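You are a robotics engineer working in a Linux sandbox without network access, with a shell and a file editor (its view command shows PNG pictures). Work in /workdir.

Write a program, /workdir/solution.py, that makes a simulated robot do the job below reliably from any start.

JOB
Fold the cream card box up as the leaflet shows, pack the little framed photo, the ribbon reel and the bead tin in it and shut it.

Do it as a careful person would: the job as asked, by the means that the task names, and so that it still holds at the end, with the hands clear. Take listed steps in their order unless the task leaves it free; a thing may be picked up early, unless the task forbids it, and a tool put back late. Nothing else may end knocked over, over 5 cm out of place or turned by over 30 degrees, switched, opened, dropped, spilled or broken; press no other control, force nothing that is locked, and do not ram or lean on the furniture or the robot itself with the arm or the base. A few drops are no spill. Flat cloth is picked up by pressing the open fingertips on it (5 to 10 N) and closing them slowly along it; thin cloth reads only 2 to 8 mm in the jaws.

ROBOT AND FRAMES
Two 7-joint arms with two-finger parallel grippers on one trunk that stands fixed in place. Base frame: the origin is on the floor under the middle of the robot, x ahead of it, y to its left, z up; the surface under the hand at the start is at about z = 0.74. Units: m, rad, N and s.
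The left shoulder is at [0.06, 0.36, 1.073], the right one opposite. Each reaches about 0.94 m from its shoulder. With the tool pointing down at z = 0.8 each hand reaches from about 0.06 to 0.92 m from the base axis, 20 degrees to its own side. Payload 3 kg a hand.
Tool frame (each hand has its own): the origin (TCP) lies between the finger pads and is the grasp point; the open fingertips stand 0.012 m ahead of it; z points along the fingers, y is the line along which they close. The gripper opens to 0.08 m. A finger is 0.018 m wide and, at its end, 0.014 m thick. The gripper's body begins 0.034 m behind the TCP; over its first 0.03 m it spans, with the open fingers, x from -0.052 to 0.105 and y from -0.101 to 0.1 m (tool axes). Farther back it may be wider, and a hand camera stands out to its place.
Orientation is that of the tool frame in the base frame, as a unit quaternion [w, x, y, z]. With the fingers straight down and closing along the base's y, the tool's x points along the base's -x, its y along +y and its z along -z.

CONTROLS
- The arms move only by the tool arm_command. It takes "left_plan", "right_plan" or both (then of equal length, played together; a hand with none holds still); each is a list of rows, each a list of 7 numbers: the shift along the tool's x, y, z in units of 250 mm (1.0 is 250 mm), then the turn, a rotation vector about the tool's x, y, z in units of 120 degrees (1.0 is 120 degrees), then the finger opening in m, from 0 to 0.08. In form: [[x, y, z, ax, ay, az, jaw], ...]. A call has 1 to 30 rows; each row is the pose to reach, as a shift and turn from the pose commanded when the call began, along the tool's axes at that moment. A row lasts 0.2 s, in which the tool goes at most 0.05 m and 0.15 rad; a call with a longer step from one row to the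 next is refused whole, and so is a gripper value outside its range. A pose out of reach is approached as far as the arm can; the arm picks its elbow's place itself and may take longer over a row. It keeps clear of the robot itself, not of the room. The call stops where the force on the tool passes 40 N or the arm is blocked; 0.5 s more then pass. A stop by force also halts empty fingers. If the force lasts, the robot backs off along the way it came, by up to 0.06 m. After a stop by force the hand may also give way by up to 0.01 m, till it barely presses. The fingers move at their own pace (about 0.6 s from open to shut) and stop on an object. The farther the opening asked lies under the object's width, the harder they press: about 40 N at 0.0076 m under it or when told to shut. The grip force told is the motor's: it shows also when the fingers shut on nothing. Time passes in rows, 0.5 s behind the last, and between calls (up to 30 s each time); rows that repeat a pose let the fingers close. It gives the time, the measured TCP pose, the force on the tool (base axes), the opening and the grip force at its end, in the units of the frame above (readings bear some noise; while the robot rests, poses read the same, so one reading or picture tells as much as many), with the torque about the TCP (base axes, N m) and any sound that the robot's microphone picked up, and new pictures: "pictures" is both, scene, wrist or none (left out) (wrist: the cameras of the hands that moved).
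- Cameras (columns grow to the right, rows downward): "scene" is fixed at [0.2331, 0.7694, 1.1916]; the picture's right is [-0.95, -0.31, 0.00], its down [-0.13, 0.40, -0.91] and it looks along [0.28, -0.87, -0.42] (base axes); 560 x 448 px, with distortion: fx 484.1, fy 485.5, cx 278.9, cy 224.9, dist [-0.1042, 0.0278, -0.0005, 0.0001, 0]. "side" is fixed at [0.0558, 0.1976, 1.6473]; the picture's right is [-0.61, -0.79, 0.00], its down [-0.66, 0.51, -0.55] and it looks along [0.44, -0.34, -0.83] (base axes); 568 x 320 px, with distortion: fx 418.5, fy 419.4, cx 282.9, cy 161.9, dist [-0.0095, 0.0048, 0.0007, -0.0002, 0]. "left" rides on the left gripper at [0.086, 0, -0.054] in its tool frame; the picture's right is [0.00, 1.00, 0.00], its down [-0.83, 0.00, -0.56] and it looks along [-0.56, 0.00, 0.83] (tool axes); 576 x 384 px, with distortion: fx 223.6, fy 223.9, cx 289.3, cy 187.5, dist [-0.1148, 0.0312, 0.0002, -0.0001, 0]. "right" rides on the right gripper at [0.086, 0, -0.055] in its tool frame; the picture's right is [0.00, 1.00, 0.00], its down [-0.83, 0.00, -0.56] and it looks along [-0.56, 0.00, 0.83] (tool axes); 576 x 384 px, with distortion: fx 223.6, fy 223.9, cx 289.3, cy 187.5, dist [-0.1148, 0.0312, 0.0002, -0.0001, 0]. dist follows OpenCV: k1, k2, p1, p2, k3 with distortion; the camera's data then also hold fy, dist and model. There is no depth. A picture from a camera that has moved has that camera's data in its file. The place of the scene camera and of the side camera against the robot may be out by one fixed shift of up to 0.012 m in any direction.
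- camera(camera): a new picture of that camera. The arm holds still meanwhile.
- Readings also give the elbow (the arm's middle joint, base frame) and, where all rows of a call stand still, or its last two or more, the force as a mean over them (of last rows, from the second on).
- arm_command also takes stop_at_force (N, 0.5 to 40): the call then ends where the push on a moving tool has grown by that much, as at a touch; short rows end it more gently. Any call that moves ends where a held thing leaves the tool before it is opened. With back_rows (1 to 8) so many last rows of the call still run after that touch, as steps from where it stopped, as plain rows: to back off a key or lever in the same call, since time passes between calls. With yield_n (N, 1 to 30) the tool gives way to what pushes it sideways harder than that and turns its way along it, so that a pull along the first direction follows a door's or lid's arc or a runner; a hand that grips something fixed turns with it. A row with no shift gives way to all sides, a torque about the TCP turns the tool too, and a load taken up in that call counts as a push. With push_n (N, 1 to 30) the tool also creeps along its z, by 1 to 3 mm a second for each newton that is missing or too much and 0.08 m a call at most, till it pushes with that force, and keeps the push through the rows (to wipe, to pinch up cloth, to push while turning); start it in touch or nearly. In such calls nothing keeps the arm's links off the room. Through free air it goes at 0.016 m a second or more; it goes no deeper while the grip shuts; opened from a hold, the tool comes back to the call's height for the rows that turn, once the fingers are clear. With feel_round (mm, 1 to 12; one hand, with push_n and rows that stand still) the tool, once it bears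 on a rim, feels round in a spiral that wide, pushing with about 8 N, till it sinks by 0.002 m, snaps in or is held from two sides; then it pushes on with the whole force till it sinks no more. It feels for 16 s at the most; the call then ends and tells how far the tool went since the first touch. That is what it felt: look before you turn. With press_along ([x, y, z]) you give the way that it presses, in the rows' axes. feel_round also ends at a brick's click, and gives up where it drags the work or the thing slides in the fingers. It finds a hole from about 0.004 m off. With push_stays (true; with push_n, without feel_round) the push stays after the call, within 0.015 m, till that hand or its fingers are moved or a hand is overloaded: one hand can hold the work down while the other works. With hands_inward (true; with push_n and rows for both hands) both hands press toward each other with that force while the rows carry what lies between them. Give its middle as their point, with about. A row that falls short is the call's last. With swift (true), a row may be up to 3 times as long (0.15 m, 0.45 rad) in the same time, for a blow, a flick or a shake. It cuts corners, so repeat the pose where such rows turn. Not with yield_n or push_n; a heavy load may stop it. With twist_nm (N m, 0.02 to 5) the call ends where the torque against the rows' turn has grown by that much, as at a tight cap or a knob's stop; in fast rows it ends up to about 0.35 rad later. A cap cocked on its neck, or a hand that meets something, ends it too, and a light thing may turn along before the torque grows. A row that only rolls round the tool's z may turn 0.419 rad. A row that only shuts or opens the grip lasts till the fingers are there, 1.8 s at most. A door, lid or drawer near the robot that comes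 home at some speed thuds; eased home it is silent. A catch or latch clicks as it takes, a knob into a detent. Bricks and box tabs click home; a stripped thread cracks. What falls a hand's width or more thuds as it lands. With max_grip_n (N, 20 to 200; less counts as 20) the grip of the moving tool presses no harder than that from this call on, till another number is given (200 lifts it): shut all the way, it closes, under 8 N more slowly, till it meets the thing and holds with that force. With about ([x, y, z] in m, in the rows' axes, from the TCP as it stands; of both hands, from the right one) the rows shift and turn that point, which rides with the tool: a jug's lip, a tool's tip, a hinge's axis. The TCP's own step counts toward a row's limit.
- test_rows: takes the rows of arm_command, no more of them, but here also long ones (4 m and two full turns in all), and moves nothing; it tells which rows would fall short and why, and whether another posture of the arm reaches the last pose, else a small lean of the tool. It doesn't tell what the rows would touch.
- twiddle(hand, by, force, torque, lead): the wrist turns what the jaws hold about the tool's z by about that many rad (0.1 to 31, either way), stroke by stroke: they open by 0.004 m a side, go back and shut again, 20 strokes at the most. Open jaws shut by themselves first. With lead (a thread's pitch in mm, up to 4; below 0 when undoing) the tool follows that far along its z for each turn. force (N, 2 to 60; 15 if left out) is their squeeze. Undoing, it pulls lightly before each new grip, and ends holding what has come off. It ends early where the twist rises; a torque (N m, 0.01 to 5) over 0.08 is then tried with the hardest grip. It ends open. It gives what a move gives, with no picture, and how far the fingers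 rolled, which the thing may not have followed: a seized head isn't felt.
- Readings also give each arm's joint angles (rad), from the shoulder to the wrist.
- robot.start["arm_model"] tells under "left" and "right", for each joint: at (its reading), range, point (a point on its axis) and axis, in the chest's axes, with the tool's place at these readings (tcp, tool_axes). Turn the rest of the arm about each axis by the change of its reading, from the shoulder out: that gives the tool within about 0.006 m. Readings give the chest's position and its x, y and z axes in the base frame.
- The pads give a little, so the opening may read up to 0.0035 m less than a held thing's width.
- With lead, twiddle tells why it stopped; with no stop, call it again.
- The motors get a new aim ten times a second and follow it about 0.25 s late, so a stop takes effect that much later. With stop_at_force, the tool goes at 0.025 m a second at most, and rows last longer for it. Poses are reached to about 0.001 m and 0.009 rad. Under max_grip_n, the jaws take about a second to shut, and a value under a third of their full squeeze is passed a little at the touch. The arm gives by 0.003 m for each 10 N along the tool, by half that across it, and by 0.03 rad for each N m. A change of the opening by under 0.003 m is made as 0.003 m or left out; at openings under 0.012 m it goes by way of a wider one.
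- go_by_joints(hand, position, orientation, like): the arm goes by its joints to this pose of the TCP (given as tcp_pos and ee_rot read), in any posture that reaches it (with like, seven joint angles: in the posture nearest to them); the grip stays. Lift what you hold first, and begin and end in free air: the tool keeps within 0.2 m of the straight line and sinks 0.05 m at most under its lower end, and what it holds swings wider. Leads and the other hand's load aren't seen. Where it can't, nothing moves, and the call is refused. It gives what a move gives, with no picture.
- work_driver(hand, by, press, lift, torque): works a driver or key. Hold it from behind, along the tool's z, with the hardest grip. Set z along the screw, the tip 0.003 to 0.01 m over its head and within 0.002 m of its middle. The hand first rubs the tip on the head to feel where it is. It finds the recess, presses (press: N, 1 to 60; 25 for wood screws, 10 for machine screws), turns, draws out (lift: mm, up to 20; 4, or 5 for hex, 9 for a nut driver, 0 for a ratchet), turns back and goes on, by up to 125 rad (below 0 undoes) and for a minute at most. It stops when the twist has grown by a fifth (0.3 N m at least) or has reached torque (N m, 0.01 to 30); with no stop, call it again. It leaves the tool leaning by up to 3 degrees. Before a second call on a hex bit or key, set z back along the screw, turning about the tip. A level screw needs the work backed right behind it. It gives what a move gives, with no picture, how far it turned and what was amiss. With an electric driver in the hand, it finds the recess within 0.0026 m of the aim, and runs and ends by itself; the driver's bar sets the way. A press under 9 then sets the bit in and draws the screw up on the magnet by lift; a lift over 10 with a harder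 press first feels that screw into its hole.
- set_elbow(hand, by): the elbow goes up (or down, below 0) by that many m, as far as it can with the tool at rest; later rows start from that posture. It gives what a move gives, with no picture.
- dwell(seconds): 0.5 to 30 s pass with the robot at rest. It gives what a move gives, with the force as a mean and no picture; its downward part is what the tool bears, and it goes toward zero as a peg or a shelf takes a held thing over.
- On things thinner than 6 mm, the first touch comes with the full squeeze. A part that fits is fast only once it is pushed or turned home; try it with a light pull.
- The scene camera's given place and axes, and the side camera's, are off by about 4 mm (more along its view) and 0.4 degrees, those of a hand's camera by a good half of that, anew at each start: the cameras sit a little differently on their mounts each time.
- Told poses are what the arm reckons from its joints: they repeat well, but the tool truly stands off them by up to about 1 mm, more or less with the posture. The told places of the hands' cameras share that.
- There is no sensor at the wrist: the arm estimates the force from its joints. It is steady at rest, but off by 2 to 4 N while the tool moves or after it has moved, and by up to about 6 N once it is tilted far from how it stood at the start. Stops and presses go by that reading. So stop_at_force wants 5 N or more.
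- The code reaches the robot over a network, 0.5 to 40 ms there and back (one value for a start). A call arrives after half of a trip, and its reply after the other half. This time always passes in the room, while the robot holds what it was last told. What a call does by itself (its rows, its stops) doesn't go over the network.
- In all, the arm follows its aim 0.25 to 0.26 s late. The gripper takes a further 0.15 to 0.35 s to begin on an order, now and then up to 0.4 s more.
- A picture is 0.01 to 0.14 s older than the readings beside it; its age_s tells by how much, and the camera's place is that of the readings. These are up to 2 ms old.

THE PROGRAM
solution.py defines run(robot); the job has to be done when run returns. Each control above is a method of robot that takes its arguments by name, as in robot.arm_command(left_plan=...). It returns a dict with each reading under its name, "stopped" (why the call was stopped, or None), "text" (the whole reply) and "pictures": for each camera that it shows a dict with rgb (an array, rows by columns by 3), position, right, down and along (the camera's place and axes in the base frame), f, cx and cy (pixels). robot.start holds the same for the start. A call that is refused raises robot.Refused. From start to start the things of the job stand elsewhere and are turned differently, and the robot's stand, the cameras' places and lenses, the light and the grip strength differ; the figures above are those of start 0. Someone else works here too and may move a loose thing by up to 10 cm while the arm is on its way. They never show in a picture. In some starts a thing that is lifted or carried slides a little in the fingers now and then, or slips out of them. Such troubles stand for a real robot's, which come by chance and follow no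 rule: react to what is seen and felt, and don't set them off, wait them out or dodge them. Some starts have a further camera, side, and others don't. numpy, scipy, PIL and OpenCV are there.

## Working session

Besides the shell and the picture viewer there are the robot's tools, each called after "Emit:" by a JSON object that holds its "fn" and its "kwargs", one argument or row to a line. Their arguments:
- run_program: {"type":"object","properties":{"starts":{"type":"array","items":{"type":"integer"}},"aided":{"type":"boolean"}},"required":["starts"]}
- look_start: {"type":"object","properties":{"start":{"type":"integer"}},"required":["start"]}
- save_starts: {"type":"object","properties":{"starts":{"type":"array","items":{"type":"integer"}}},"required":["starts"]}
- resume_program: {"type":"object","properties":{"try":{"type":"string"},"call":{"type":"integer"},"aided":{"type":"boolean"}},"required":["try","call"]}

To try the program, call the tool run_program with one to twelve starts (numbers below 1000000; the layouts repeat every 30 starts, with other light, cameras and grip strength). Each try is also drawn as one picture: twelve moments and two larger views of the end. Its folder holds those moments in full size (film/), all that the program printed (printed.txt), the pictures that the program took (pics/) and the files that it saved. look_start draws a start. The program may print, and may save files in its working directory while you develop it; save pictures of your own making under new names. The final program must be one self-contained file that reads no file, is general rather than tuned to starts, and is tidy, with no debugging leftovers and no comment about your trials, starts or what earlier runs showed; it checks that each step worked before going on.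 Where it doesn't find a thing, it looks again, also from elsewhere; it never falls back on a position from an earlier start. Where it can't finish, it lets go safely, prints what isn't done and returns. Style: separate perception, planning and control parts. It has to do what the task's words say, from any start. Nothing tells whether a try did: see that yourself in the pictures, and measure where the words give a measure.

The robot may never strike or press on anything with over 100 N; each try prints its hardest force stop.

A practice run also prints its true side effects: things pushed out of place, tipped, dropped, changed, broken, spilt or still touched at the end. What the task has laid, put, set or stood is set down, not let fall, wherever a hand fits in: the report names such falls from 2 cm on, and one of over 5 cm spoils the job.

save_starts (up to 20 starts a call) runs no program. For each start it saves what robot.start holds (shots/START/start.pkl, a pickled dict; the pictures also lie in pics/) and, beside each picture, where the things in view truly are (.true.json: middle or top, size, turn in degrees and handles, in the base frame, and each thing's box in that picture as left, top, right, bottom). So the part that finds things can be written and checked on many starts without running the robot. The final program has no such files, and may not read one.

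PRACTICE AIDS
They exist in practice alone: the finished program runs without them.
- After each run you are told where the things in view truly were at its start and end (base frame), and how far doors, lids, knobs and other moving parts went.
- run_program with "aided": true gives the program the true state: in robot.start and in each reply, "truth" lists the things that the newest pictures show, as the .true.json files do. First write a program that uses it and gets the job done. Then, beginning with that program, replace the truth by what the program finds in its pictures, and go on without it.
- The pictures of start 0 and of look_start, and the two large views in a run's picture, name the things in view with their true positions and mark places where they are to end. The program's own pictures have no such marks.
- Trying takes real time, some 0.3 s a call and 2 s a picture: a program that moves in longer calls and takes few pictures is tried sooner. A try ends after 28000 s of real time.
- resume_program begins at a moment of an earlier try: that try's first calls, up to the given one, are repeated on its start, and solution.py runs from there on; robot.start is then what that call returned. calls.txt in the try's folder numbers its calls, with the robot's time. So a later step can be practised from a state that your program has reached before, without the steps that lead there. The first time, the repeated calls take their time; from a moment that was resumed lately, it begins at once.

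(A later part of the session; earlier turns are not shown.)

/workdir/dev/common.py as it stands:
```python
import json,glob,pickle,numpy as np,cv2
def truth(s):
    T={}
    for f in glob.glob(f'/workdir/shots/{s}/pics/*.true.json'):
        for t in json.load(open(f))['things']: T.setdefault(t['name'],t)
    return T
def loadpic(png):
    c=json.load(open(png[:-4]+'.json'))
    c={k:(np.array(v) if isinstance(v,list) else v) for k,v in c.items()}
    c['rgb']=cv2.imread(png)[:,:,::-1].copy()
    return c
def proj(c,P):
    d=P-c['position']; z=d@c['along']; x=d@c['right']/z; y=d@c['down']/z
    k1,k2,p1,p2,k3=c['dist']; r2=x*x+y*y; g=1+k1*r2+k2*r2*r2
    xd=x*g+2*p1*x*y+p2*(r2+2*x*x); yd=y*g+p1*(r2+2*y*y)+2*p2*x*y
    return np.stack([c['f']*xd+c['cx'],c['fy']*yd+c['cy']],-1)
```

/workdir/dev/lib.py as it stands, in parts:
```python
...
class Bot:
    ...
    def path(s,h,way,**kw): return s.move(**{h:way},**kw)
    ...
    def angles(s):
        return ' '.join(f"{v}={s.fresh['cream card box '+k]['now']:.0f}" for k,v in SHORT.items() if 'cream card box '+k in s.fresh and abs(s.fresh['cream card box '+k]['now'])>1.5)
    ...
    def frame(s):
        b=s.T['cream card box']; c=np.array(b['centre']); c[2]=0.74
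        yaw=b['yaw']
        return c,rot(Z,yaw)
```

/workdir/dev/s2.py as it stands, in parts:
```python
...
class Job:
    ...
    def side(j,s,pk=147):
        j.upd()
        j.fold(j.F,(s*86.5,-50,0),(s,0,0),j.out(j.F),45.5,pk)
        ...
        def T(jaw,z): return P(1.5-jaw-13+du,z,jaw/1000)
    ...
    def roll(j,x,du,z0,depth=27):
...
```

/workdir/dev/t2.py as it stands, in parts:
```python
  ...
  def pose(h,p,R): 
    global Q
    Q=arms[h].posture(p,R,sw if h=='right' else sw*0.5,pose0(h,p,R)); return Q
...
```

View /workdir/out/m1.png

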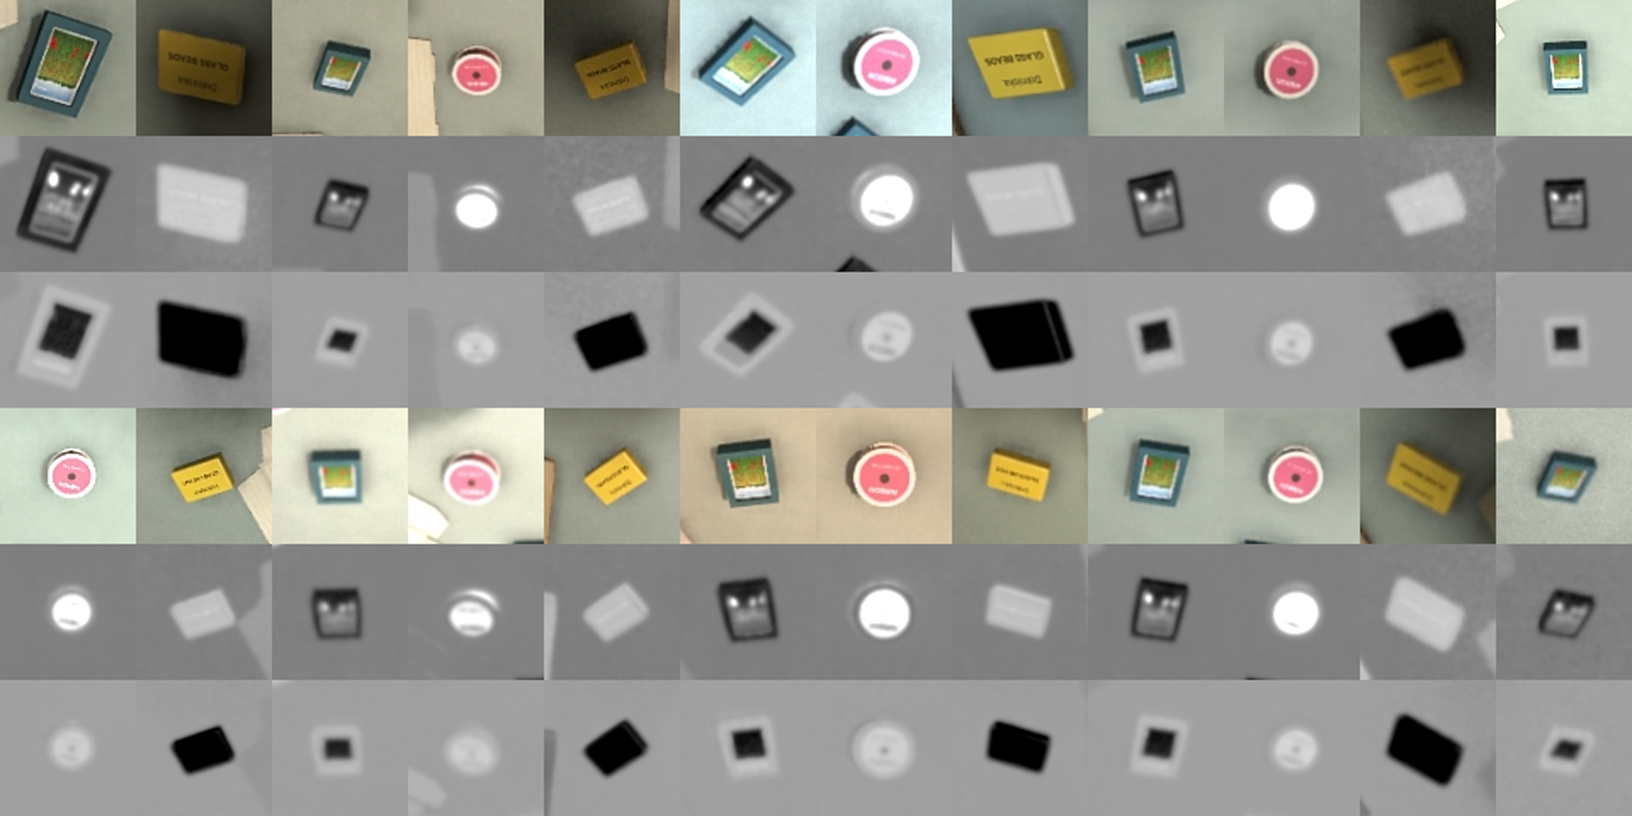

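```bash
mkdir -p /workdir/dev/p; cd /workdir/dev/p; cat > a_model.py <<'EOF'
"""Fold the cream card box as its leaflet shows, pack the photo, the reel and the tin, and shut it.

Lengths are in mm, angles in degrees and forces in N. The box frame lies on the table under the
middle of the box's floor, with y toward the lid. A hinge reads 0 when flat and 90 when folded.
"""
import itertools
from collections import namedtuple

import cv2
import numpy as np
from scipy.ndimage import gaussian_filter1d, map_coordinates
from scipy.optimize import least_squares
from scipy.spatial.transform import Rotation

HANDS = ('left', 'right')
TABLE_Z = 740.0
X, Y, Z = np.eye(3)


class Trouble(Exception):
    """A step did not go as it should."""


def vec(*values):
    return np.array(values, float)


def heading(angle):
    return vec(np.cos(np.radians(angle)), np.sin(np.radians(angle)))


def rot(axis, angle):
    return Rotation.from_rotvec(np.radians(angle) * axis / np.linalg.norm(axis)).as_matrix()


def wrap(angle, period=360):
    return (angle + period / 2) % period - period / 2


def on_table(points, pose, z=0.0):
    """Base-frame places of (x, y[, z]) points given in a frame that lies on the table at pose."""
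    points = np.asarray(points, float)
    if points.shape[-1] == 2:
        points = np.concatenate([points, np.zeros_like(points[..., :1])], -1)
    return points @ rot(Z, pose[2]).T + vec(pose[0], pose[1], TABLE_Z + z)


def rectangle(x0, x1, y0, y1):
    return np.array([(x0, y0), (x1, y0), (x1, y1), (x0, y1)], float)


# ======================================================================================
# The box and the things to pack
# ======================================================================================

CARD = 3.0
SIDE_X, SIDE_LENGTH = 86.5, 45.5
EAR_Y = 73.2
END_Y, WALL_HEIGHT, ROLL_WIDTH = 76.5, 45.2, 6.7
LID_LENGTH = 142.9
FLAP_Y, FLAP_LENGTH = 264.6, 37.4
WING_X, WING_LENGTH = 82.0, 36.5

Panel = namedtuple('Panel', 'parent hinge outward outline')


def blank_panels():
    """The panels of the flat blank, each after the panel it hangs on; names with 1 or -1 tell the side."""
    def tapered(y0, half0, y1, half1):
        return np.array([(half0, y0), (half1, y1), (-half1, y1), (-half0, y0)])

    panels = {
        'floor': Panel(None, 0 * X, Y, tapered(-END_Y, SIDE_X, END_Y, SIDE_X)),
        'front wall': Panel('floor', -END_Y * Y, -Y, tapered(-END_Y, 88, -121.7, 88)),
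        'wall top': Panel('front wall', -121.7 * Y, -Y, tapered(-121.7, 85, -128.4, 85)),
        'inner wall': Panel('wall top', -128.4 * Y, -Y, tapered(-128.4, 83.5, -171.5, 80.5)),
        'back wall': Panel('floor', END_Y * Y, Y, tapered(END_Y, 86, 121.7, 86)),
        'lid': Panel('back wall', 121.7 * Y, Y, tapered(121.7, WING_X, FLAP_Y, WING_X)),
        'flap': Panel('lid', FLAP_Y * Y, Y, tapered(FLAP_Y, 77, FLAP_Y + FLAP_LENGTH, 64))}
    for s in (1, -1):
        m = vec(s, 1)
        panels['side', s] = Panel('floor', s * SIDE_X * X, s * X, m * rectangle(SIDE_X, 132, -74, 74))
        panels['front ear', s] = Panel(('side', s), -EAR_Y * Y, -Y, m * [
            (89, -EAR_Y), (130, -EAR_Y), (130, -110), (120, -130.5), (89, -130.5)])
        panels['back ear', s] = Panel(('side', s), EAR_Y * Y, Y, m * [
            (89, EAR_Y), (130, EAR_Y), (130, 106), (120, 125.5), (89, 125.5)])
        panels['tab', s] = Panel('inner wall', -171.5 * Y, -Y, m * rectangle(30, 63, -174.5, -171.5))
        panels['wing', s] = Panel('lid', s * WING_X * X, s * X, m * [
            (WING_X, 128), (100, 138), (110, 150), (118.5, 169), (118.5, 243), (WING_X, 258)])
    return panels


PANELS = blank_panels()


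def rim_points(outline, spacing=7.0):
    """Points along an outline, each as (underside, top side, top side a little farther along)."""
    points = []
    for a, b in zip(outline, np.roll(outline, -1, 0)):
        length = np.linalg.norm(b - a)
        count = int(length // spacing)
        for t in (np.arange(count) + 0.5) / max(count, 1):
            p = a + (b - a) * t
            points.append([(*p, 0), (*p, CARD), (*(p + (b - a) / length), CARD)])
    return np.array(points)


RIMS = {name: rim_points(panel.outline) for name, panel in PANELS.items()}
SLABS = {name: np.array([(*p, z) for p in panel.outline for z in (0, CARD)]) for name, panel in PANELS.items()}


class Box:
    """Where the box lies (x, y, yaw) and how far its hinges are folded.

    While it is tipped, the back wall lies on the table and the tray stands up from it."""

    def __init__(self, pose, angles=None, tipped=False):
        self.pose = vec(*pose)
        self.angles = dict(angles or dict.fromkeys(PANELS, 0.0))
        self.tipped = tipped

    def but(self, pose=None, angles=()):
        return Box(self.pose if pose is None else pose, {**self.angles, **dict(angles)}, self.tipped)

    @property
    def axes(self):
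        return rot(Z, self.pose[2])

    def at(self, x, y, z):
        return on_table((x, y, z), self.pose)

    def local(self, point):
        return (point - self.at(0, 0, 0)) @ self.axes

    def placed(self, points):
        """Base-frame places of points given panel by panel in the flat blank."""
        def hinged(frame, panel, angle):
            turn = rot(np.cross(panel.outward, Z), angle)
            pivot = panel.hinge + Z * CARD / 2
            return frame[0] @ turn, frame[1] + frame[0] @ (pivot - turn @ pivot)

        frames = {None: (self.axes, self.at(0, 0, 0))}
        if self.tipped:
            frames[None] = hinged(frames[None], PANELS['back wall'], -self.angles['back wall'])
        for name, panel in PANELS.items():
            frames[name] = hinged(frames[panel.parent], panel, self.angles[name])
        return [points[name] @ frames[name][0].T + frames[name][1] for name in PANELS]


# width: across the jaws; seat: place in the box; colour: test on log(R/G) and log(B/G) against the table
Thing = namedtuple('Thing', 'name width length height seat colour')
PHOTO = Thing('little framed photo', 54, 74, 17, (-30, -17), lambda red, blue: (red < -0.11) & (blue > 0.02))
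REEL = Thing('ribbon reel', 50, 50, 18, (24, 35), lambda red, blue: (red > 0.3) & (blue > 0.08))
TIN = Thing('bead tin', 42, 62, 18, (37, -25), lambda red, blue: (red > 0.13) & (blue < -0.5))
THINGS = (PHOTO, REEL, TIN)
REEL_LABEL = 41.0


def footprint(thing, margin=0.0):
    """Outline of a thing in its own frame, whose x runs across the jaws."""
    if thing is REEL:
        return np.array([heading(a) for a in range(0, 360, 15)]) * (thing.width / 2 + margin)
    return rectangle(-1, 1, -1, 1) * (vec(thing.width, thing.length) / 2 + margin)


EOF
cat > b_see.py <<'EOF'
# ======================================================================================
# Perception
# ======================================================================================

CARD_RED = 0.11          # how much higher log(R/G) is on the card than on the table
CANVAS = (660, 440)


def fill_hull(image, points, value=1):
    hull = cv2.convexHull(np.round(np.clip(points, -4000, 4000) * 16).astype(np.int32))
    cv2.fillConvexPoly(image, hull, value, cv2.LINE_8, 4)


def grown(mask, cells):
    return cv2.dilate(mask.astype(np.uint8), cv2.getStructuringElement(cv2.MORPH_ELLIPSE, (2 * cells + 1,) * 2)) > 0


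def lookup(image, points, outside=0):
    """Values of an image at (column, row) points."""
    u, v = np.round(points[..., 0]).astype(int), np.round(points[..., 1]).astype(int)
    inside = (u >= 0) & (v >= 0) & (u < image.shape[1]) & (v < image.shape[0])
    return np.where(inside, image[v * inside, u * inside], outside)


class Camera:
    """What has been learnt about a hand camera: the table's colour in it, and the error of its mount."""

    def __init__(self):
        self.table_colour = None
        self.error = np.zeros(7)          # turn and shift in its own axes; swelling of outlines in pixels

    def learn_colour(self, red, blue):
        """The table is the greenest large surface in sight."""
        counts, edges = np.histogram(red, 120, (-0.3, 0.3))
        counts = gaussian_filter1d(counts.astype(float), 1.5)
        first = np.argmax(counts > 0.25 * counts.max())
        level = edges[first + np.argmax(counts[first:first + 8])]
        near = abs(red - level) < 0.025
        self.table_colour = np.median(red[near]), np.median(blue[near])


class View:
    """One undistorted picture. card is 0 on the table and 1 on card; seen leaves out the robot itself."""

    def __init__(self, picture, camera, solids=(), balls=()):
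        self.camera, self.focus = camera, picture['f']
        self.position = np.array(picture['position']) * 1000
        self.axes = np.array([picture['right'], picture['down'], picture['along']]).T
        self.centre = vec(*CANVAS) / 2
        lens = np.array([[picture['f'], 0, picture['cx']], [0, picture.get('fy', self.focus), picture['cy']], [0, 0, 1]])
        ideal = np.array([[self.focus, 0, self.centre[0]], [0, self.focus, self.centre[1]], [0, 0, 1]])
        maps = cv2.initUndistortRectifyMap(lens, np.array(picture.get('dist', [0.0] * 5)), None, ideal, CANVAS, cv2.CV_32FC1)
        raw = cv2.GaussianBlur(np.asarray(picture['rgb'], np.float32), (0, 0), 0.9)
        self.rgb = cv2.remap(raw, *maps, cv2.INTER_LINEAR)
        seen = (cv2.remap(np.ones(raw.shape[:2], np.float32), *maps, cv2.INTER_LINEAR) > 0.99).astype(np.uint8)
        for solid in solids:
            fill_hull(seen, self.project(solid), 0)
        for middle, radius in balls:
            depth = self.in_camera(middle)[2]
            if depth > radius:
                ring = [middle + rot(self.axes @ a, t) @ self.axes @ b * radius
                        for a, b in ((X, Y), (Y, Z), (Z, X)) for t in range(0, 360, 30)]
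                fill_hull(seen, self.project(np.array(ring)), 0)
        self.seen = ~grown(seen == 0, 2)
        logs = np.log(self.rgb + 4)
        red, blue = logs[..., 0] - logs[..., 1], logs[..., 2] - logs[..., 1]
        if camera.table_colour is None:
            usable = self.seen & (self.rgb.max(-1) < 248) & (self.rgb[..., 1] > 70)
            camera.learn_colour(red[usable], blue[usable])
        self.red, self.blue = red - camera.table_colour[0], blue - camera.table_colour[1]
        clipped = np.clip((self.rgb[..., 0] - 246) / 7, 0, 1)
        self.card = np.maximum(np.clip(self.red / CARD_RED, 0, 1.15), clipped)
        self.bare = self.seen & (self.card < 0.45) & (self.red > -0.07) & (abs(self.blue) < 0.2)
        coloured = np.any([thing.colour(self.red, self.blue) for thing in THINGS], 0)
        self.clear = self.seen & ~grown(coloured, 3)

    def in_camera(self, points):
        turn = Rotation.from_rotvec(np.radians(self.camera.error[:3])).as_matrix()
        return ((points - self.position) @ self.axes - self.camera.error[3:6]) @ turn

    def pixels(self, local):
        return local[..., :2] * (self.focus / np.maximum(local[..., 2:], 5.0)) + self.centre

    def project(self, points):
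        return self.pixels(self.in_camera(points))

    def on_plane(self, pixels, z):
        """Where the rays through these pixels meet a level plane z above the table."""
        turn = Rotation.from_rotvec(np.radians(self.camera.error[:3])).as_matrix()
        rays = np.concatenate([(pixels - self.centre) / self.focus, np.ones_like(pixels[..., :1])], -1) @ turn.T @ self.axes.T
        origin = self.position + self.axes @ self.camera.error[3:6]
        return origin + rays * ((TABLE_Z + z - origin[2]) / np.minimum(rays[..., 2:], -1e-3))

    def keep_to(self, table):
        """Distrusts card colour that shows against anything but the table's top."""
        grid = np.stack(np.meshgrid(np.arange(CANVAS[0]), np.arange(CANVAS[1])), -1).astype(float)
        self.clear &= self.bare | table.value(table.top, self.on_plane(grid, 0))

    def silhouette(self, box, scale=1):
        mask = np.zeros((CANVAS[1] * scale, CANVAS[0] * scale), np.uint8)
        for slab in box.placed(SLABS):
            fill_hull(mask, self.project(slab) * scale)
        return mask > 0

    def votes(self):
        """+1 where card is seen, -1 where the table is seen, 0 where the picture does not tell."""
        return np.where(self.clear, np.clip(2 * self.card - 1, -1, 1), 0).astype(np.float32)


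Matches = namedtuple('Matches', 'index normal target expected')


def match_outline(view, box, reach):
    """Pairs points of the box's predicted outline with the step from card to table found across them."""
    rim = view.project(np.concatenate(box.placed(RIMS)))
    along = rim[:, 2] - rim[:, 1]
    normal = along[:, ::-1] * (1, -1) / (np.linalg.norm(along, axis=1, keepdims=True) + 1e-9)
    normal, index = np.r_[normal, -normal], np.tile(np.arange(len(rim)), 2)
    face = (np.sum((rim[index, 1] - rim[index, 0]) * normal, 1) > 0).astype(int)
    start = rim[index, face]
    covered = view.silhouette(box, 3)
    outer = ~np.any([lookup(covered, (start + normal * d) * 3, True) for d in (0.7, 2, 4)], 0)
    outer &= lookup(covered, (start - normal * 2) * 3, False) & lookup(view.clear, start + normal * 4, False)
    outer &= lookup(view.seen, start - normal * 3, False)
    index, face, normal, start = index[outer], face[outer], normal[outer], start[outer]
    steps = np.arange(-reach - 4, reach + 4.1, 0.5)
    line = start[:, None] + normal[:, None] * steps[:, None]
    card = map_coordinates(view.card, [line[..., 1], line[..., 0]], order=1)
    fall = -gaussian_filter1d(card, 2.4, axis=1, order=1, mode='nearest') * 2
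    bare_beyond = np.roll(gaussian_filter1d(card, 2, axis=1), -7, 1) < 0.5
    usable = bare_beyond & (abs(steps) <= reach) & np.roll(lookup(view.clear, line, False), -6, 1) \
        & np.roll(lookup(view.seen, line, False), 4, 1)
    best = np.argmax(fall * usable * (1 - 0.3 * abs(steps) / reach), 1).clip(1, len(steps) - 2)
    rows = np.arange(len(best))
    before, peak, after = fall[rows, best - 1], fall[rows, best], fall[rows, best + 1]
    found = usable[rows, best] & (peak > 0.08) & (peak >= np.maximum(before, after))
    offset = steps[best] + 0.25 * (after - before) / np.maximum(2 * peak - before - after, 1e-6)
    target = start + normal * offset[:, None]
    return Matches((index[found], face[found]), normal[found], target[found], len(index))


def outline_errors(view, box, matches):
    points = view.project(np.concatenate(box.placed(RIMS))[matches.index])
    return np.sum((matches.target - points) * matches.normal, 1) - view.camera.error[6]


Fit = namedtuple('Fit', 'box support share')
MOUNT_SCATTER = vec(0.3, 0.3, 0.3, 2.5, 2.5, 2.5, 0.4)


def fit_box(views, box, hinges=(), cameras=(), reaches=(12, 6, 3, 3)):
    """Fits the box's pose, the given hinges and the given cameras' mounts to the outline in the views.

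    Gives the box, the number of outline points that agree, and their share of those in sight."""
    prior = np.concatenate([box.pose, [box.angles[h] for h in hinges]] + [np.zeros(7)] * len(cameras))
    scatter = np.concatenate([(15, 15, 8), [6] * len(hinges)] + [MOUNT_SCATTER] * len(cameras))
    values = np.concatenate([prior[:3 + len(hinges)]] + [camera.error for camera in cameras])

    def apply(v):
        for k, camera in enumerate(cameras):
            camera.error = v[3 + len(hinges) + 7 * k:][:7].copy()
        return box.but(v[:3], zip(hinges, v[3:]))

    def errors(v):
        trial = apply(v)
        return np.concatenate([outline_errors(view, trial, m) for view, m in zip(views, matches)])

    for reach in reaches:
        matches = [match_outline(view, apply(values), reach) for view in views]
        weights = np.ones(sum(len(m.target) for m in matches))
        for _ in range(2):
            values = least_squares(lambda v: np.r_[errors(v) * weights, (v - prior) / scatter], values,
                                   x_scale=scatter, diff_step=None, max_nfev=3).x
            weights = 1 / (1 + (errors(values) / (reach / 3.5)) ** 2)
    support = int(np.sum(abs(errors(values)) < 1.3))
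    return Fit(apply(values), support, support / max(1, sum(m.expected for m in matches)))


def search_box(views, box, xs, ys, yaws):
    """The pose of a coarse grid at which the box covers most card and has most table around it."""
    upright = box.but((0, 0, 0))
    inner = np.concatenate(upright.placed({
        name: rim[::4, 1] + (SLABS[name].mean(0) - rim[::4, 1]) * 0.15 for name, rim in RIMS.items()}))
    shadow = np.zeros((200, 200), np.uint8)
    for slab in upright.placed(SLABS):
        fill_hull(shadow, slab[:, :2] / 4 + 100)
    around = (np.argwhere(grown(shadow, 4) & ~grown(shadow, 3))[::4, ::-1] - 100) * 4.0
    points = np.r_[inner, on_table(around, (0, 0, 0))]
    weights = np.r_[np.full(len(inner), 1 / len(inner)), np.full(len(around), -0.7 / len(around))]
    shifts = np.array([(x, y, 0) for x in xs for y in ys], float)
    scores = np.zeros((len(yaws), len(shifts)))
    for view in views:
        votes = cv2.GaussianBlur(view.votes(), (0, 0), 2.5)
        moved = view.in_camera(shifts) - view.in_camera(0 * X)
        for k, yaw in enumerate(yaws):
            local = view.in_camera(points @ rot(Z, yaw).T)
            scores[k] += lookup(votes, view.pixels(local + moved[:, None])) @ weights
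    k, j = np.unravel_index(scores.argmax(), scores.shape)
    return box.but((*shifts[j, :2], yaws[k]))


def scan_hinge(views, box, hinge, angles):
    """Of these angles of one hinge, the one that explains the views best; in doubt, the one expected."""
    scores = np.zeros(len(angles))
    for view in views:
        votes = view.votes()
        scores += [votes[view.silhouette(box.but(angles={hinge: a}))].sum() for a in angles]
    doubt = 0.05 * np.ptp(scores) + 10
    return float(angles[np.argmax(scores - doubt * abs(angles - box.angles[hinge]) / 45)])


def find_thing(view, thing, base=0.0):
    """The pose of a thing lying base above the table, from the outline of its colour; None if not in sight."""
    mask = cv2.morphologyEx((thing.colour(view.red, view.blue) & view.seen).astype(np.uint8),
                            cv2.MORPH_CLOSE, np.ones((3, 3), np.uint8))
    if thing is REEL:
        shape = on_table(footprint(REEL) * REEL_LABEL / REEL.width, (0, 0, 0), thing.height)
    else:
        shape = np.concatenate([on_table(footprint(thing), (0, 0, 0), z) for z in (0, thing.height)])
    shape = shape - Z * TABLE_Z
    directions = np.array([heading(a) for a in range(0, 360, 10)]).T
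    best = None
    for contour in cv2.findContours(mask, cv2.RETR_EXTERNAL, cv2.CHAIN_APPROX_NONE)[0]:
        pixels = contour[:, 0].astype(float)
        if cv2.contourArea(cv2.convexHull(contour)) < 120:
            continue
        extent = (pixels @ directions).max(0)
        middle = view.on_plane(pixels.mean(0), base + thing.height)

        def errors(v):
            return (view.project(on_table(shape, v, base)) @ directions).max(0) + v[3] - extent

        for yaw in (0,) if thing is REEL else (0, 60, 120):
            fit = least_squares(errors, (*middle[:2], yaw, 0), loss='soft_l1', max_nfev=25)
            per_pixel = view.in_camera(middle)[2] / view.focus
            misfit = (np.sqrt(np.mean(fit.fun ** 2)) + 0.5 * max(0, abs(fit.x[3] + 0.5) - 1)) * per_pixel
            if misfit < 2.2 and (best is None or misfit < best[0]):
                best = misfit, fit.x[:3]
    return best and best[1]


class Table:
    """A map of the table from above: its top, its near edge, and what else stands on it."""
    CELL, CORNER, SHAPE = 4.0, vec(100, -800), (400, 260)

    def __init__(self, views, box, places):
        cells = np.stack(np.meshgrid(np.arange(self.SHAPE[1]), np.arange(self.SHAPE[0])), -1)
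        self.points = cells * self.CELL + self.CORNER
        bare = np.any([lookup(view.bare, view.project(on_table(self.points, (0, 0, 0))), False) for view in views], 0)
        bare = cv2.morphologyEx(bare.astype(np.uint8), cv2.MORPH_OPEN, np.ones((3, 3), np.uint8)) > 0
        loose = self.draw(box.placed(SLABS), 10)
        loose |= self.draw([on_table(footprint(thing), pose) for thing, pose in places.items()], 22)
        _, labels, stats, _ = cv2.connectedComponentsWithStats((bare | loose).astype(np.uint8))
        top = labels == 1 + stats[1:, cv2.CC_STAT_AREA].argmax()
        rows = np.nonzero((top & bare).any(1) & (abs(self.points[:, 0, 1]) < 350))[0]
        self.edge = float(np.percentile(self.points[rows, (top & bare)[rows].argmax(1), 0], 25))
        over = self.points[..., 0] >= self.edge
        self.top = over & (cv2.morphologyEx(top.astype(np.uint8), cv2.MORPH_CLOSE, np.ones((3, 3), np.uint8)) > 0)
        self.taken = over & ~self.top
        _, labels, stats, _ = cv2.connectedComponentsWithStats(
            cv2.morphologyEx(self.taken.astype(np.uint8), cv2.MORPH_OPEN, np.ones((3, 3), np.uint8)))
        self.tall = (labels > 0) & (stats[:, cv2.CC_STAT_AREA] * self.CELL ** 2 > 45000)[labels]

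    def draw(self, outlines, margin=0):
        mask = np.zeros(self.SHAPE, np.uint8)
        for outline in outlines:
            fill_hull(mask, (outline[:, :2] - self.CORNER) / self.CELL)
        return grown(mask, int(round(margin / self.CELL)))

    def distance(self, mask):
        return cv2.distanceTransform((~mask).astype(np.uint8), cv2.DIST_L2, 5) * self.CELL

    def value(self, layer, points):
        return lookup(layer, (points[..., :2] - self.CORNER) / self.CELL, layer.dtype.type(0))


EOF
cat > ../tv.py <<'EOF'
import sys,time,pickle; sys.path.insert(0,'/workdir/dev')
from common import truth
import numpy as np
exec(open('/workdir/dev/p/a_model.py').read()+open('/workdir/dev/p/b_see.py').read())
np.set_printoptions(precision=1,suppress=True,linewidth=200)
def own(d,h):
    q=d[h+'_ee_rot']; R=Rotation.from_quat([*q[1:],q[0]]).as_matrix(); p=np.array(d[h+'_tcp_pos'])*1000; j=d[h+'_width']*500
    S=[[(x,s*y,z) for x in (-12,12) for y,z in ((j-2,14),(j+15,14),(j-2,-14),(j+6,-40),(j+34,-34))] for s in (1,-1)]+[[(x,y,z) for x in (-33,33) for y in (-110,110) for z in (-33,-60)]]
    return [np.array(s)@R.T+p for s in S]
tiles=[];maps=[]
for s in map(int,sys.argv[1:]) if sys.argv[1:] else range(30):
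    d=pickle.load(open(f'/workdir/shots/{s}/start.pkl','rb')); T=truth(s); t0=time.time()
    V=[View(d['pictures'][h],Camera(),own(d,h)) for h in HANDS]
    b=search_box(V,Box((0,0,0)),np.arange(400,800,14),np.arange(-260,260,14),np.arange(0,360,6)); t1=time.time()
    f=fit_box(V,b); f=fit_box(V,f.box,cameras=[v.camera for v in V],reaches=(4,3)); t2=time.time()
    tb=T['cream card box']; e=f.box.pose-vec(*np.array(tb['centre'][:2])*1000,tb['yaw']); e[2]=wrap(e[2])
    pl={};o=''
    for th in THINGS:
        for v in (V[::-1] if th is TIN else V):
            p=find_thing(v,th)
            if p is not None:
                pl[th]=p; t=T[th.name]; o+=f" {p[:2]-np.array(t['centre'][:2])*1000} {0 if th is REEL else wrap(p[2]-t['yaw']-(90 if th is TIN else 0),180):.0f}"; break
        else: o+=' none'
    tab=Table(V,f.box,pl)
    print(s,e,f.support,round(f.share,2),o,'edge',tab.edge,f'{t1-t0:.1f} {t2-t1:.1f} {time.time()-t2:.1f}')
    for v in V:
        im=(v.rgb*np.where(v.seen,1,0.5)[...,None]).astype(np.uint8); m=match_outline(v,f.box,3); er=outline_errors(v,f.box,m)
        for p,x in zip(m.target,er): cv2.circle(im,tuple(p.round().astype(int)),1,(0,255,0) if abs(x)<.7 else (255,0,0) if x>0 else (0,0,255),-1)
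        tiles.append(im)
    m=np.dstack([tab.tall*200,tab.top*120,tab.taken*120]).astype(np.uint8); m[tab.draw(f.box.placed(SLABS))]=220; maps.append(m.transpose(1,0,2)[::-1,::-1][:,40:-30])
def mont(t,c,f):
    while len(t)%c: t.append(t[0]*0)
    cv2.imwrite(f,np.concatenate([np.concatenate(t[i:i+c],1) for i in range(0,len(t),c)],0)[:,:,::-1])
mont(tiles[:6],3,'/workdir/out/m1.png'); mont(maps,6,'/workdir/out/m2.png')
EOF
cd /workdir; python3 dev/tv.py
```

```text
0 [-0.  -4.7 -0.3] 85 0.44  [-0.8 -4.3] 0 none [-0.7 -3.1] -1 edge 470.0 2.8 0.9 0.1
1 [-1.4 -1.4 -0.2] 198 0.52  [-1.2 -2.1] -1 [-0.7 -2.8] 0 [-1.6 -0.9] -1 edge 484.0 2.8 1.0 0.1
2 [ 2.2 -2.  -0.2] 95 0.27  [0.8 0. ] -0 [-0.3 -0.4] 0 [ 2.5 -2. ] -1 edge 436.0 2.4 1.2 0.1
3 [1.1 0.3 0.2] 120 0.35  [ 2.  -0.4] -1 [ 1.5 -0.2] 0 [ 0.4 -0.6] -1 edge 436.0 2.3 1.0 0.1
4 [-1.1 -2.5 -0. ] 97 0.42  [2.1 1.3] -0 [-0.9  0.9] 0 [-0.8 -1.9] -1 edge 432.0 2.7 1.0 0.1
5 [   8.7 -126.  -178.7] 15 0.05  [ 0.2 -3.8] 2 [ 1.1 -4. ] 0 [0.6 0.7] -1 edge 348.0 2.8 1.1 0.1
6 [-3.7  1.4  0. ] 127 0.48  [-3.4 -0.3] -0 [-4.7 -0. ] 0 [-4.1  1.3] 1 edge 356.0 2.7 1.0 0.1
7 [  76.5 -143.7  115.9] 4 0.01  [-2.4 -1.6] -1 none none edge 423.0 2.3 0.9 0.1
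8 [-1.1 -1.   0.6] 86 0.38  [-0.6 -3. ] -0 [-1.1 -2.5] 0 none edge 388.0 2.8 0.9 0.1
9 [ 1.3 -0.6 -0.2] 130 0.34  [ 0.8 -1.8] -1 [ 1.2 -2.2] 0 [0.2 2.8] -1 edge 400.0 2.7 1.0 0.1
10 [ 0.6 -0.9 -0. ] 118 0.41  [1.9 2.9] -0 [-1.2  1.9] 0 [0.  0.1] 0 edge 436.0 2.5 1.1 0.1
11 [  16.3 -127.6  176.6] 33 0.13  [-0.3  0.7] -1 [-1.9  0.6] 0 none edge 308.0 2.9 0.9 0.1
12 [-0.8 -2.8  0.4] 135 0.36  [2.2 1.7] 0 [-1.3  1.9] 0 [-0.4 -0.1] -2 edge 432.0 2.8 1.1 0.1
13 [-1.3 -2.  -0.5] 95 0.27  [ 1.5 -0.8] -2 [ 0.4 -0.1] 0 [-1.7 -2.6] -3 edge 484.0 2.8 1.3 0.1
14 [ 1.1 -1.9  0.2] 121 0.4  [ 4.6 -3.5] 2 [ 0.9 -2.2] 0 [ 3.8 -2. ] -0 edge 484.0 3.2 1.1 0.1
15 [ 0.3 -3.5  0.4] 165 0.5  [-1.1 -1. ] 2 [-2.4 -0.4] 0 none edge 432.0 2.7 1.0 0.1
16 [ 0.8 -2.7 -0.3] 154 0.41  [1.9 1.2] -2 [0.3 1.9] 0 [ 1.4 -0.6] 1 edge 432.0 2.8 1.1 0.1
17 [  30.3 -126.9  179.9] 24 0.09  [ 1.5 -0.8] 1 none [-5.   0.6] 1 edge 404.0 2.8 0.9 0.1
18 [-1.1  0.7 -0.3] 117 0.35  [-2.3 -0. ] 1 [-1.9 -0.5] 0 [0.  0.9] 0 edge 332.0 3.1 1.3 0.1
19 [-2.  -1.9  0.8] 143 0.4  [-2.6 -0.4] -0 [-3.4 -0.2] 0 [-0.  -0.1] -1 edge 430.0 2.9 1.0 0.1
20 [ -22.8 -131.2  179.8] 37 0.11  [-0.7 -0.7] -1 [-2.  -0.7] 0 none edge 348.0 2.8 0.9 0.1
21 [0.7 0.4 0.4] 130 0.38  [1.3 0.4] -2 [-0.8  0.1] 0 [2.3 1.6] -2 edge 436.0 3.3 1.1 0.1
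22 [-0.9  1.6 -0.7] 168 0.44  [1.3 0.1] -2 [0.5 1. ] 0 [-1.8  2.3] -1 edge 432.0 2.8 1.0 0.1
23 [-2.3 -2.4  0.2] 82 0.33  [-0.4 -2.6] 1 [-1.1 -2.2] 0 none edge 380.0 2.9 1.0 0.1
24 [-0.4 -0.2  0.1] 124 0.39  [0.4 0.2] -1 [-0.8 -0.3] 0 [0.5 0.9] -1 edge 432.0 2.7 1.0 0.1
25 [ 0.4 -3.  -0.2] 149 0.46  [-0.3 -0.2] 0 [ 0.1 -0.5] 0 none edge 484.0 2.3 1.0 0.1
26 [-0.7  2.  -0.3] 177 0.57  [-0.1  0.9] -0 [-1.2  1.3] 0 [-1.5  2.6] -1 edge 484.0 2.6 1.0 0.1
27 [-1.4 -1.6 -0. ] 107 0.39  [-1.3 -2.1] 2 [-1.7 -2.1] 0 [-0.  -0.5] -1 edge 366.0 2.8 1.2 0.1
28 [-1.6 -3.6  0.1] 111 0.34  [-2.5 -0.1] -0 [-3.9  0.5] 0 [-1.2 -0.9] -0 edge 408.0 2.8 1.1 0.1
29 [   9.7 -130.8 -179.1] 19 0.07  [ 5.3 -2.8] -0 [ 3.8 -2.6] 0 [-8.4  0.6] -1 edge 388.0 3.0 1.0 0.1
```

```bash
cd /workdir; python3 dev/tv.py 1 9 26 >/dev/null
```

```text
(no output)
```

View /workdir/out/m1.png

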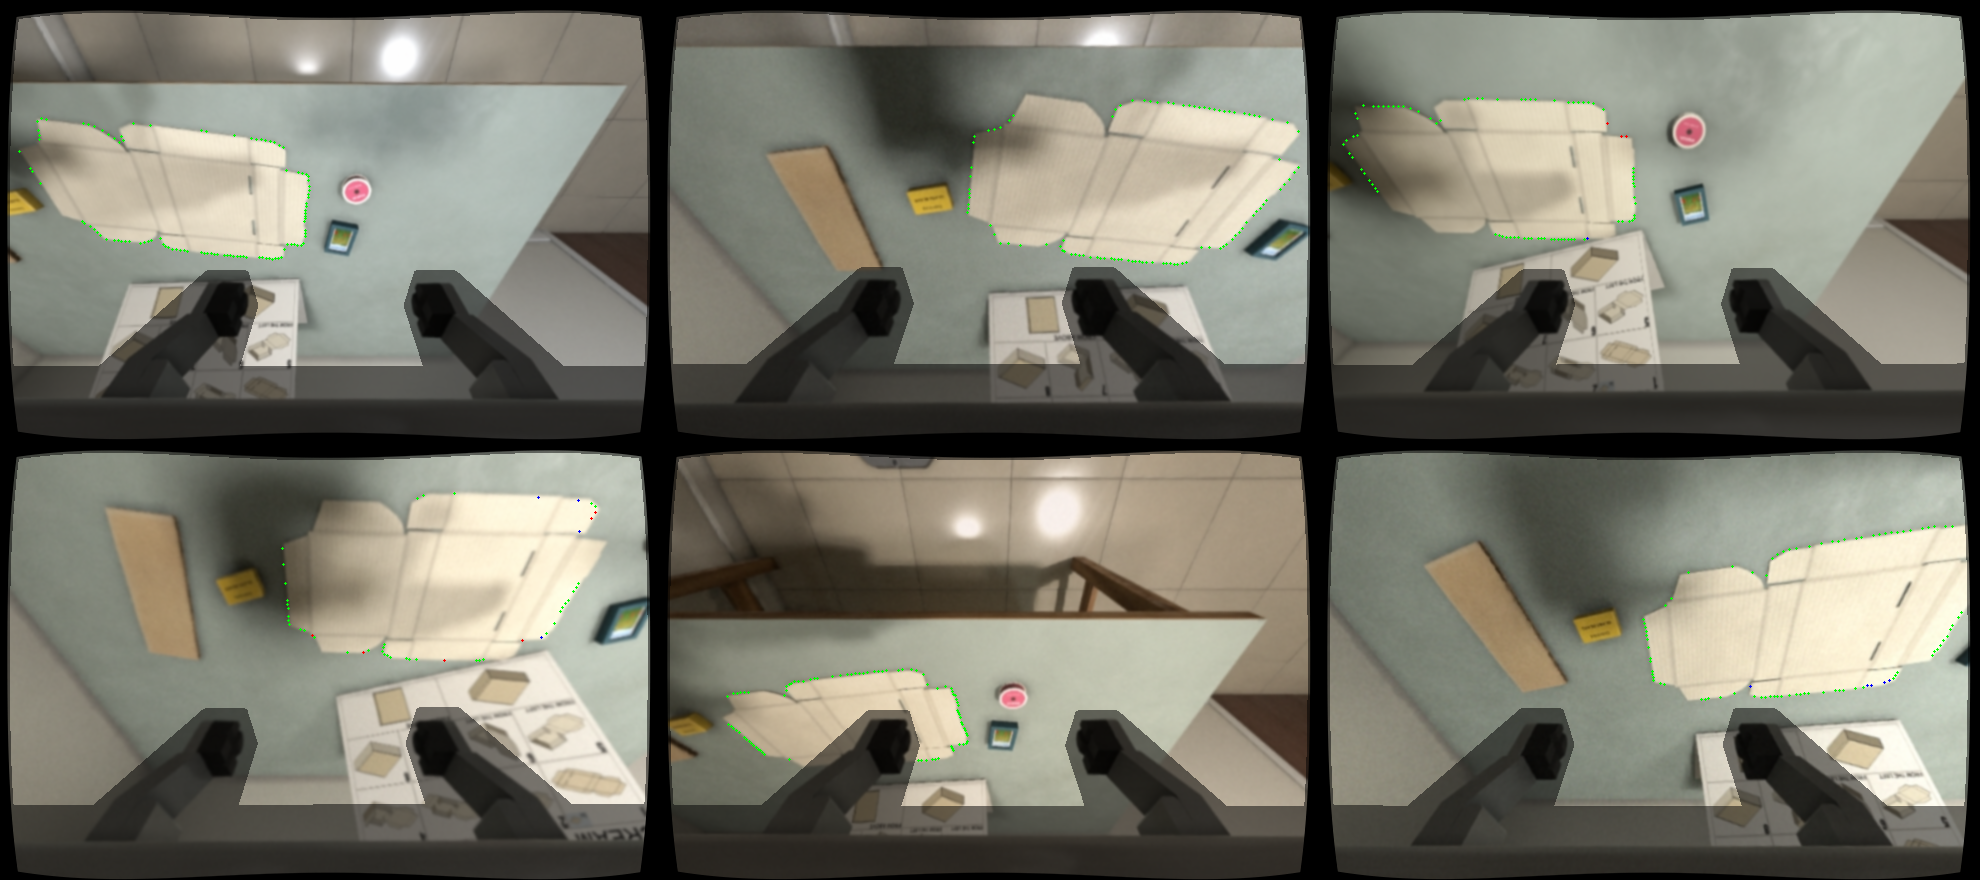

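```bash
cd /workdir; python3 - <<'EOF'
p='dev/p/b_see.py'; s=open(p).read()
s=s.replace('''    usable = bare_beyond & (abs(steps) <= reach) & np.roll(lookup(view.clear, line, False), -6, 1) \\
        & np.roll(lookup(view.seen, line, False), 4, 1)
''','''    usable = bare_beyond & (abs(steps) <= reach) & (fall >= np.roll(fall, 1, 1)) & (fall >= np.roll(fall, -1, 1))
    usable &= np.roll(lookup(view.clear, line, False), -6, 1) & np.roll(lookup(view.seen, line, False), 4, 1)
''').replace("found = usable[rows, best] & (peak > 0.08) & (peak >= np.maximum(before, after))","found = usable[rows, best] & (peak > 0.08)")
s=s.replace('''    k, j = np.unravel_index(scores.argmax(), scores.shape)
    return box.but((*shifts[j, :2], yaws[k]))
''','''    guesses = []
    for _ in range(count):
        k, j = np.unravel_index(scores.argmax(), scores.shape)
        guesses.append(box.but((*shifts[j, :2], yaws[k])))
        scores[np.ix_(abs(wrap(yaws - yaws[k])) < 25, np.linalg.norm(shifts - shifts[j], axis=1) < 60)] = -np.inf
    return guesses
''').replace("def search_box(views, box, xs, ys, yaws):","def search_box(views, box, xs, ys, yaws, count):").replace("The pose of a coarse grid at which","The poses of a coarse grid at which")
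open(p,'w').write(s)
p='dev/tv.py'; s=open(p).read()
s=s.replace("np.arange(0,360,6))","np.arange(0,360,6),4)").replace("f=fit_box(V,b);","f=max((fit_box(V,g) for g in b),key=lambda f:f.support);")
open(p,'w').write(s)
EOF
python3 dev/tv.py
```

```text
0 [-0.4 -4.2 -0.4] 188 0.98  [-0.4 -3.7] 0 none [-0.6 -3. ] -1 edge 470.0 2.5 2.1 0.1
1 [-0.8 -1.1 -0.3] 378 0.99  [-0.3 -1.8] -1 [-0.1 -2.4] 0 [-1.4 -0.4] -1 edge 484.0 3.2 2.2 0.1
2 [ 4.  -1.1 -0.4] 291 0.83  [3.9 1. ] -0 [1.6 0.4] 0 [ 3.  -1.1] -1 edge 436.0 2.8 2.6 0.1
3 [0.5 0.7 0.2] 344 0.99  [ 1.9 -0.6] -1 [ 1.3 -0.1] 0 [-0.1  0.1] -1 edge 436.0 3.1 2.2 0.1
4 [-1.3 -2.5 -0.1] 205 0.88  [2.4 1.2] -0 [-0.7  0.7] 0 [-1.1 -1.7] -1 edge 432.0 2.8 2.1 0.1
5 [-0.6  0.4 -0.1] 274 0.98  [-1.  -1.3] 1 [-0.4 -1. ] 0 [2.1 0.6] -1 edge 348.0 2.8 2.3 0.1
6 [-3.4  1.6 -0. ] 258 0.98  [-2.6  0.2] -0 [-4.2  0.5] 0 [-3.9  1. ] 1 edge 360.0 2.4 2.1 0.1
7 [ 103.1 -153.5   90.6] 25 0.09  [-3.8 -3.4] -1 none none edge 417.0 2.8 2.0 0.1
8 [-1.  -0.7  0.5] 213 0.94  [-0.7 -2.5] 0 [-1.1 -2.2] 0 none edge 388.0 2.9 2.6 0.2
9 [ 0.2  0.6 -0.4] 351 0.91  [ 1.1 -0. ] -1 [ 0.8 -0. ] 0 [-0.3  4.4] -1 edge 396.0 2.8 2.3 0.1
10 [-2.  -0.7 -0.3] 239 0.84  [0.4 2.3] -1 [-2.4  2.3] 0 [ 1.3 -0. ] 1 edge 436.0 3.3 2.5 0.1
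11 [-2.1  0.4 -0. ] 256 0.98  [-1.2  0.3] -1 [-2.3 -0.2] 0 none edge 308.0 2.7 2.1 0.1
12 [ 0.2 -1.3  0.2] 348 0.93  [3.4 3.1] 0 [-0.5  3.2] 0 [-0.4  1.1] -2 edge 432.0 2.7 2.1 0.1
13 [-1.5 -1.4 -0.6] 328 0.94  [ 0.8 -1.2] -2 [ 0.2 -0.7] 0 [-1.9 -2.1] -3 edge 484.0 2.8 2.3 0.1
14 [ 1.  -2.8  0.3] 246 0.82  [ 4.  -3.9] 2 [ 0.7 -2.3] 0 [ 4.1 -2.6] -0 edge 484.0 2.7 2.1 0.1
15 [-2.  -2.4  0. ] 279 0.84  [-1.6 -0.5] 2 [-2.9  0.5] 0 none edge 432.0 2.6 2.1 0.1
16 [ 0.8 -1.7 -0.2] 347 0.92  [2.3 1.6] -2 [0.7 2.4] 0 [1.5 0.2] 1 edge 432.0 2.6 2.2 0.1
17 [-2.5  2.7  0. ] 227 0.96  [-0.6  1. ] 0 none [-3.4  4.2] 1 edge 404.0 2.3 2.1 0.1
18 [-2.1  1.6 -0.3] 325 0.96  [-2.4  1. ] 0 [-2.3  0.8] 0 [-1.3  1.2] 0 edge 332.0 2.6 2.3 0.1
19 [-1.5 -1.6  0.7] 347 0.96  [-2.5 -0.5] -0 [-3.1 -0.3] 0 [ 0.1 -0.1] -1 edge 432.0 2.8 2.2 0.1
20 [-2.6 -1.   0. ] 288 0.84  [-0.2  2.3] -1 [-2.8  2.3] 0 none edge 348.0 2.4 2.2 0.1
21 [0.8 1.7 0.4] 314 0.92  [1.1 1.4] -2 [-0.9  1.1] 0 [1.  2.6] -2 edge 436.0 2.6 2.1 0.1
22 [-1.1  2.  -0.7] 368 0.96  [1.3 0.7] -2 [0.6 1.6] 0 [-2.1  2.7] -1 edge 432.0 2.7 2.2 0.1
23 [-2.1 -1.9  0.1] 221 0.88  [-0.3 -2.3] 1 [-0.9 -1.9] 0 none edge 384.0 2.3 2.1 0.1
24 [0.  0.7 0. ] 283 0.88  [1.3 0.7] -1 [-0.2  0.2] 0 [0.8 2.1] -1 edge 432.0 2.7 2.1 0.1
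25 [-0.2 -2.2 -0.4] 273 0.84  [-0.3  0. ] -0 [-0.2 -0.2] 0 none edge 484.0 2.8 2.1 0.1
26 [-0.5  2.4 -0.3] 304 0.97  [0.1 1.4] -0 [-1.1  1.9] 0 [-1.8  2.9] -1 edge 484.0 2.7 2.1 0.1
27 [-0.8 -2.   0. ] 266 0.97  [-1.2 -2.4] 2 [-1.5 -2.6] 0 [ 0.3 -1.2] -1 edge 366.0 2.7 2.1 0.1
28 [-2.4  1.8 -0.1] 296 0.91  [-2.6  0.4] 0 [-4.2  0.5] 0 [-2.8  2.8] -1 edge 404.0 2.5 2.1 0.1
29 [-1.9 -1.3  0. ] 268 0.99  [ 0.4 -2.2] -0 [-0.2 -1.5] 0 [-3.8  0.4] -1 edge 384.0 2.2 2.0 0.1
```

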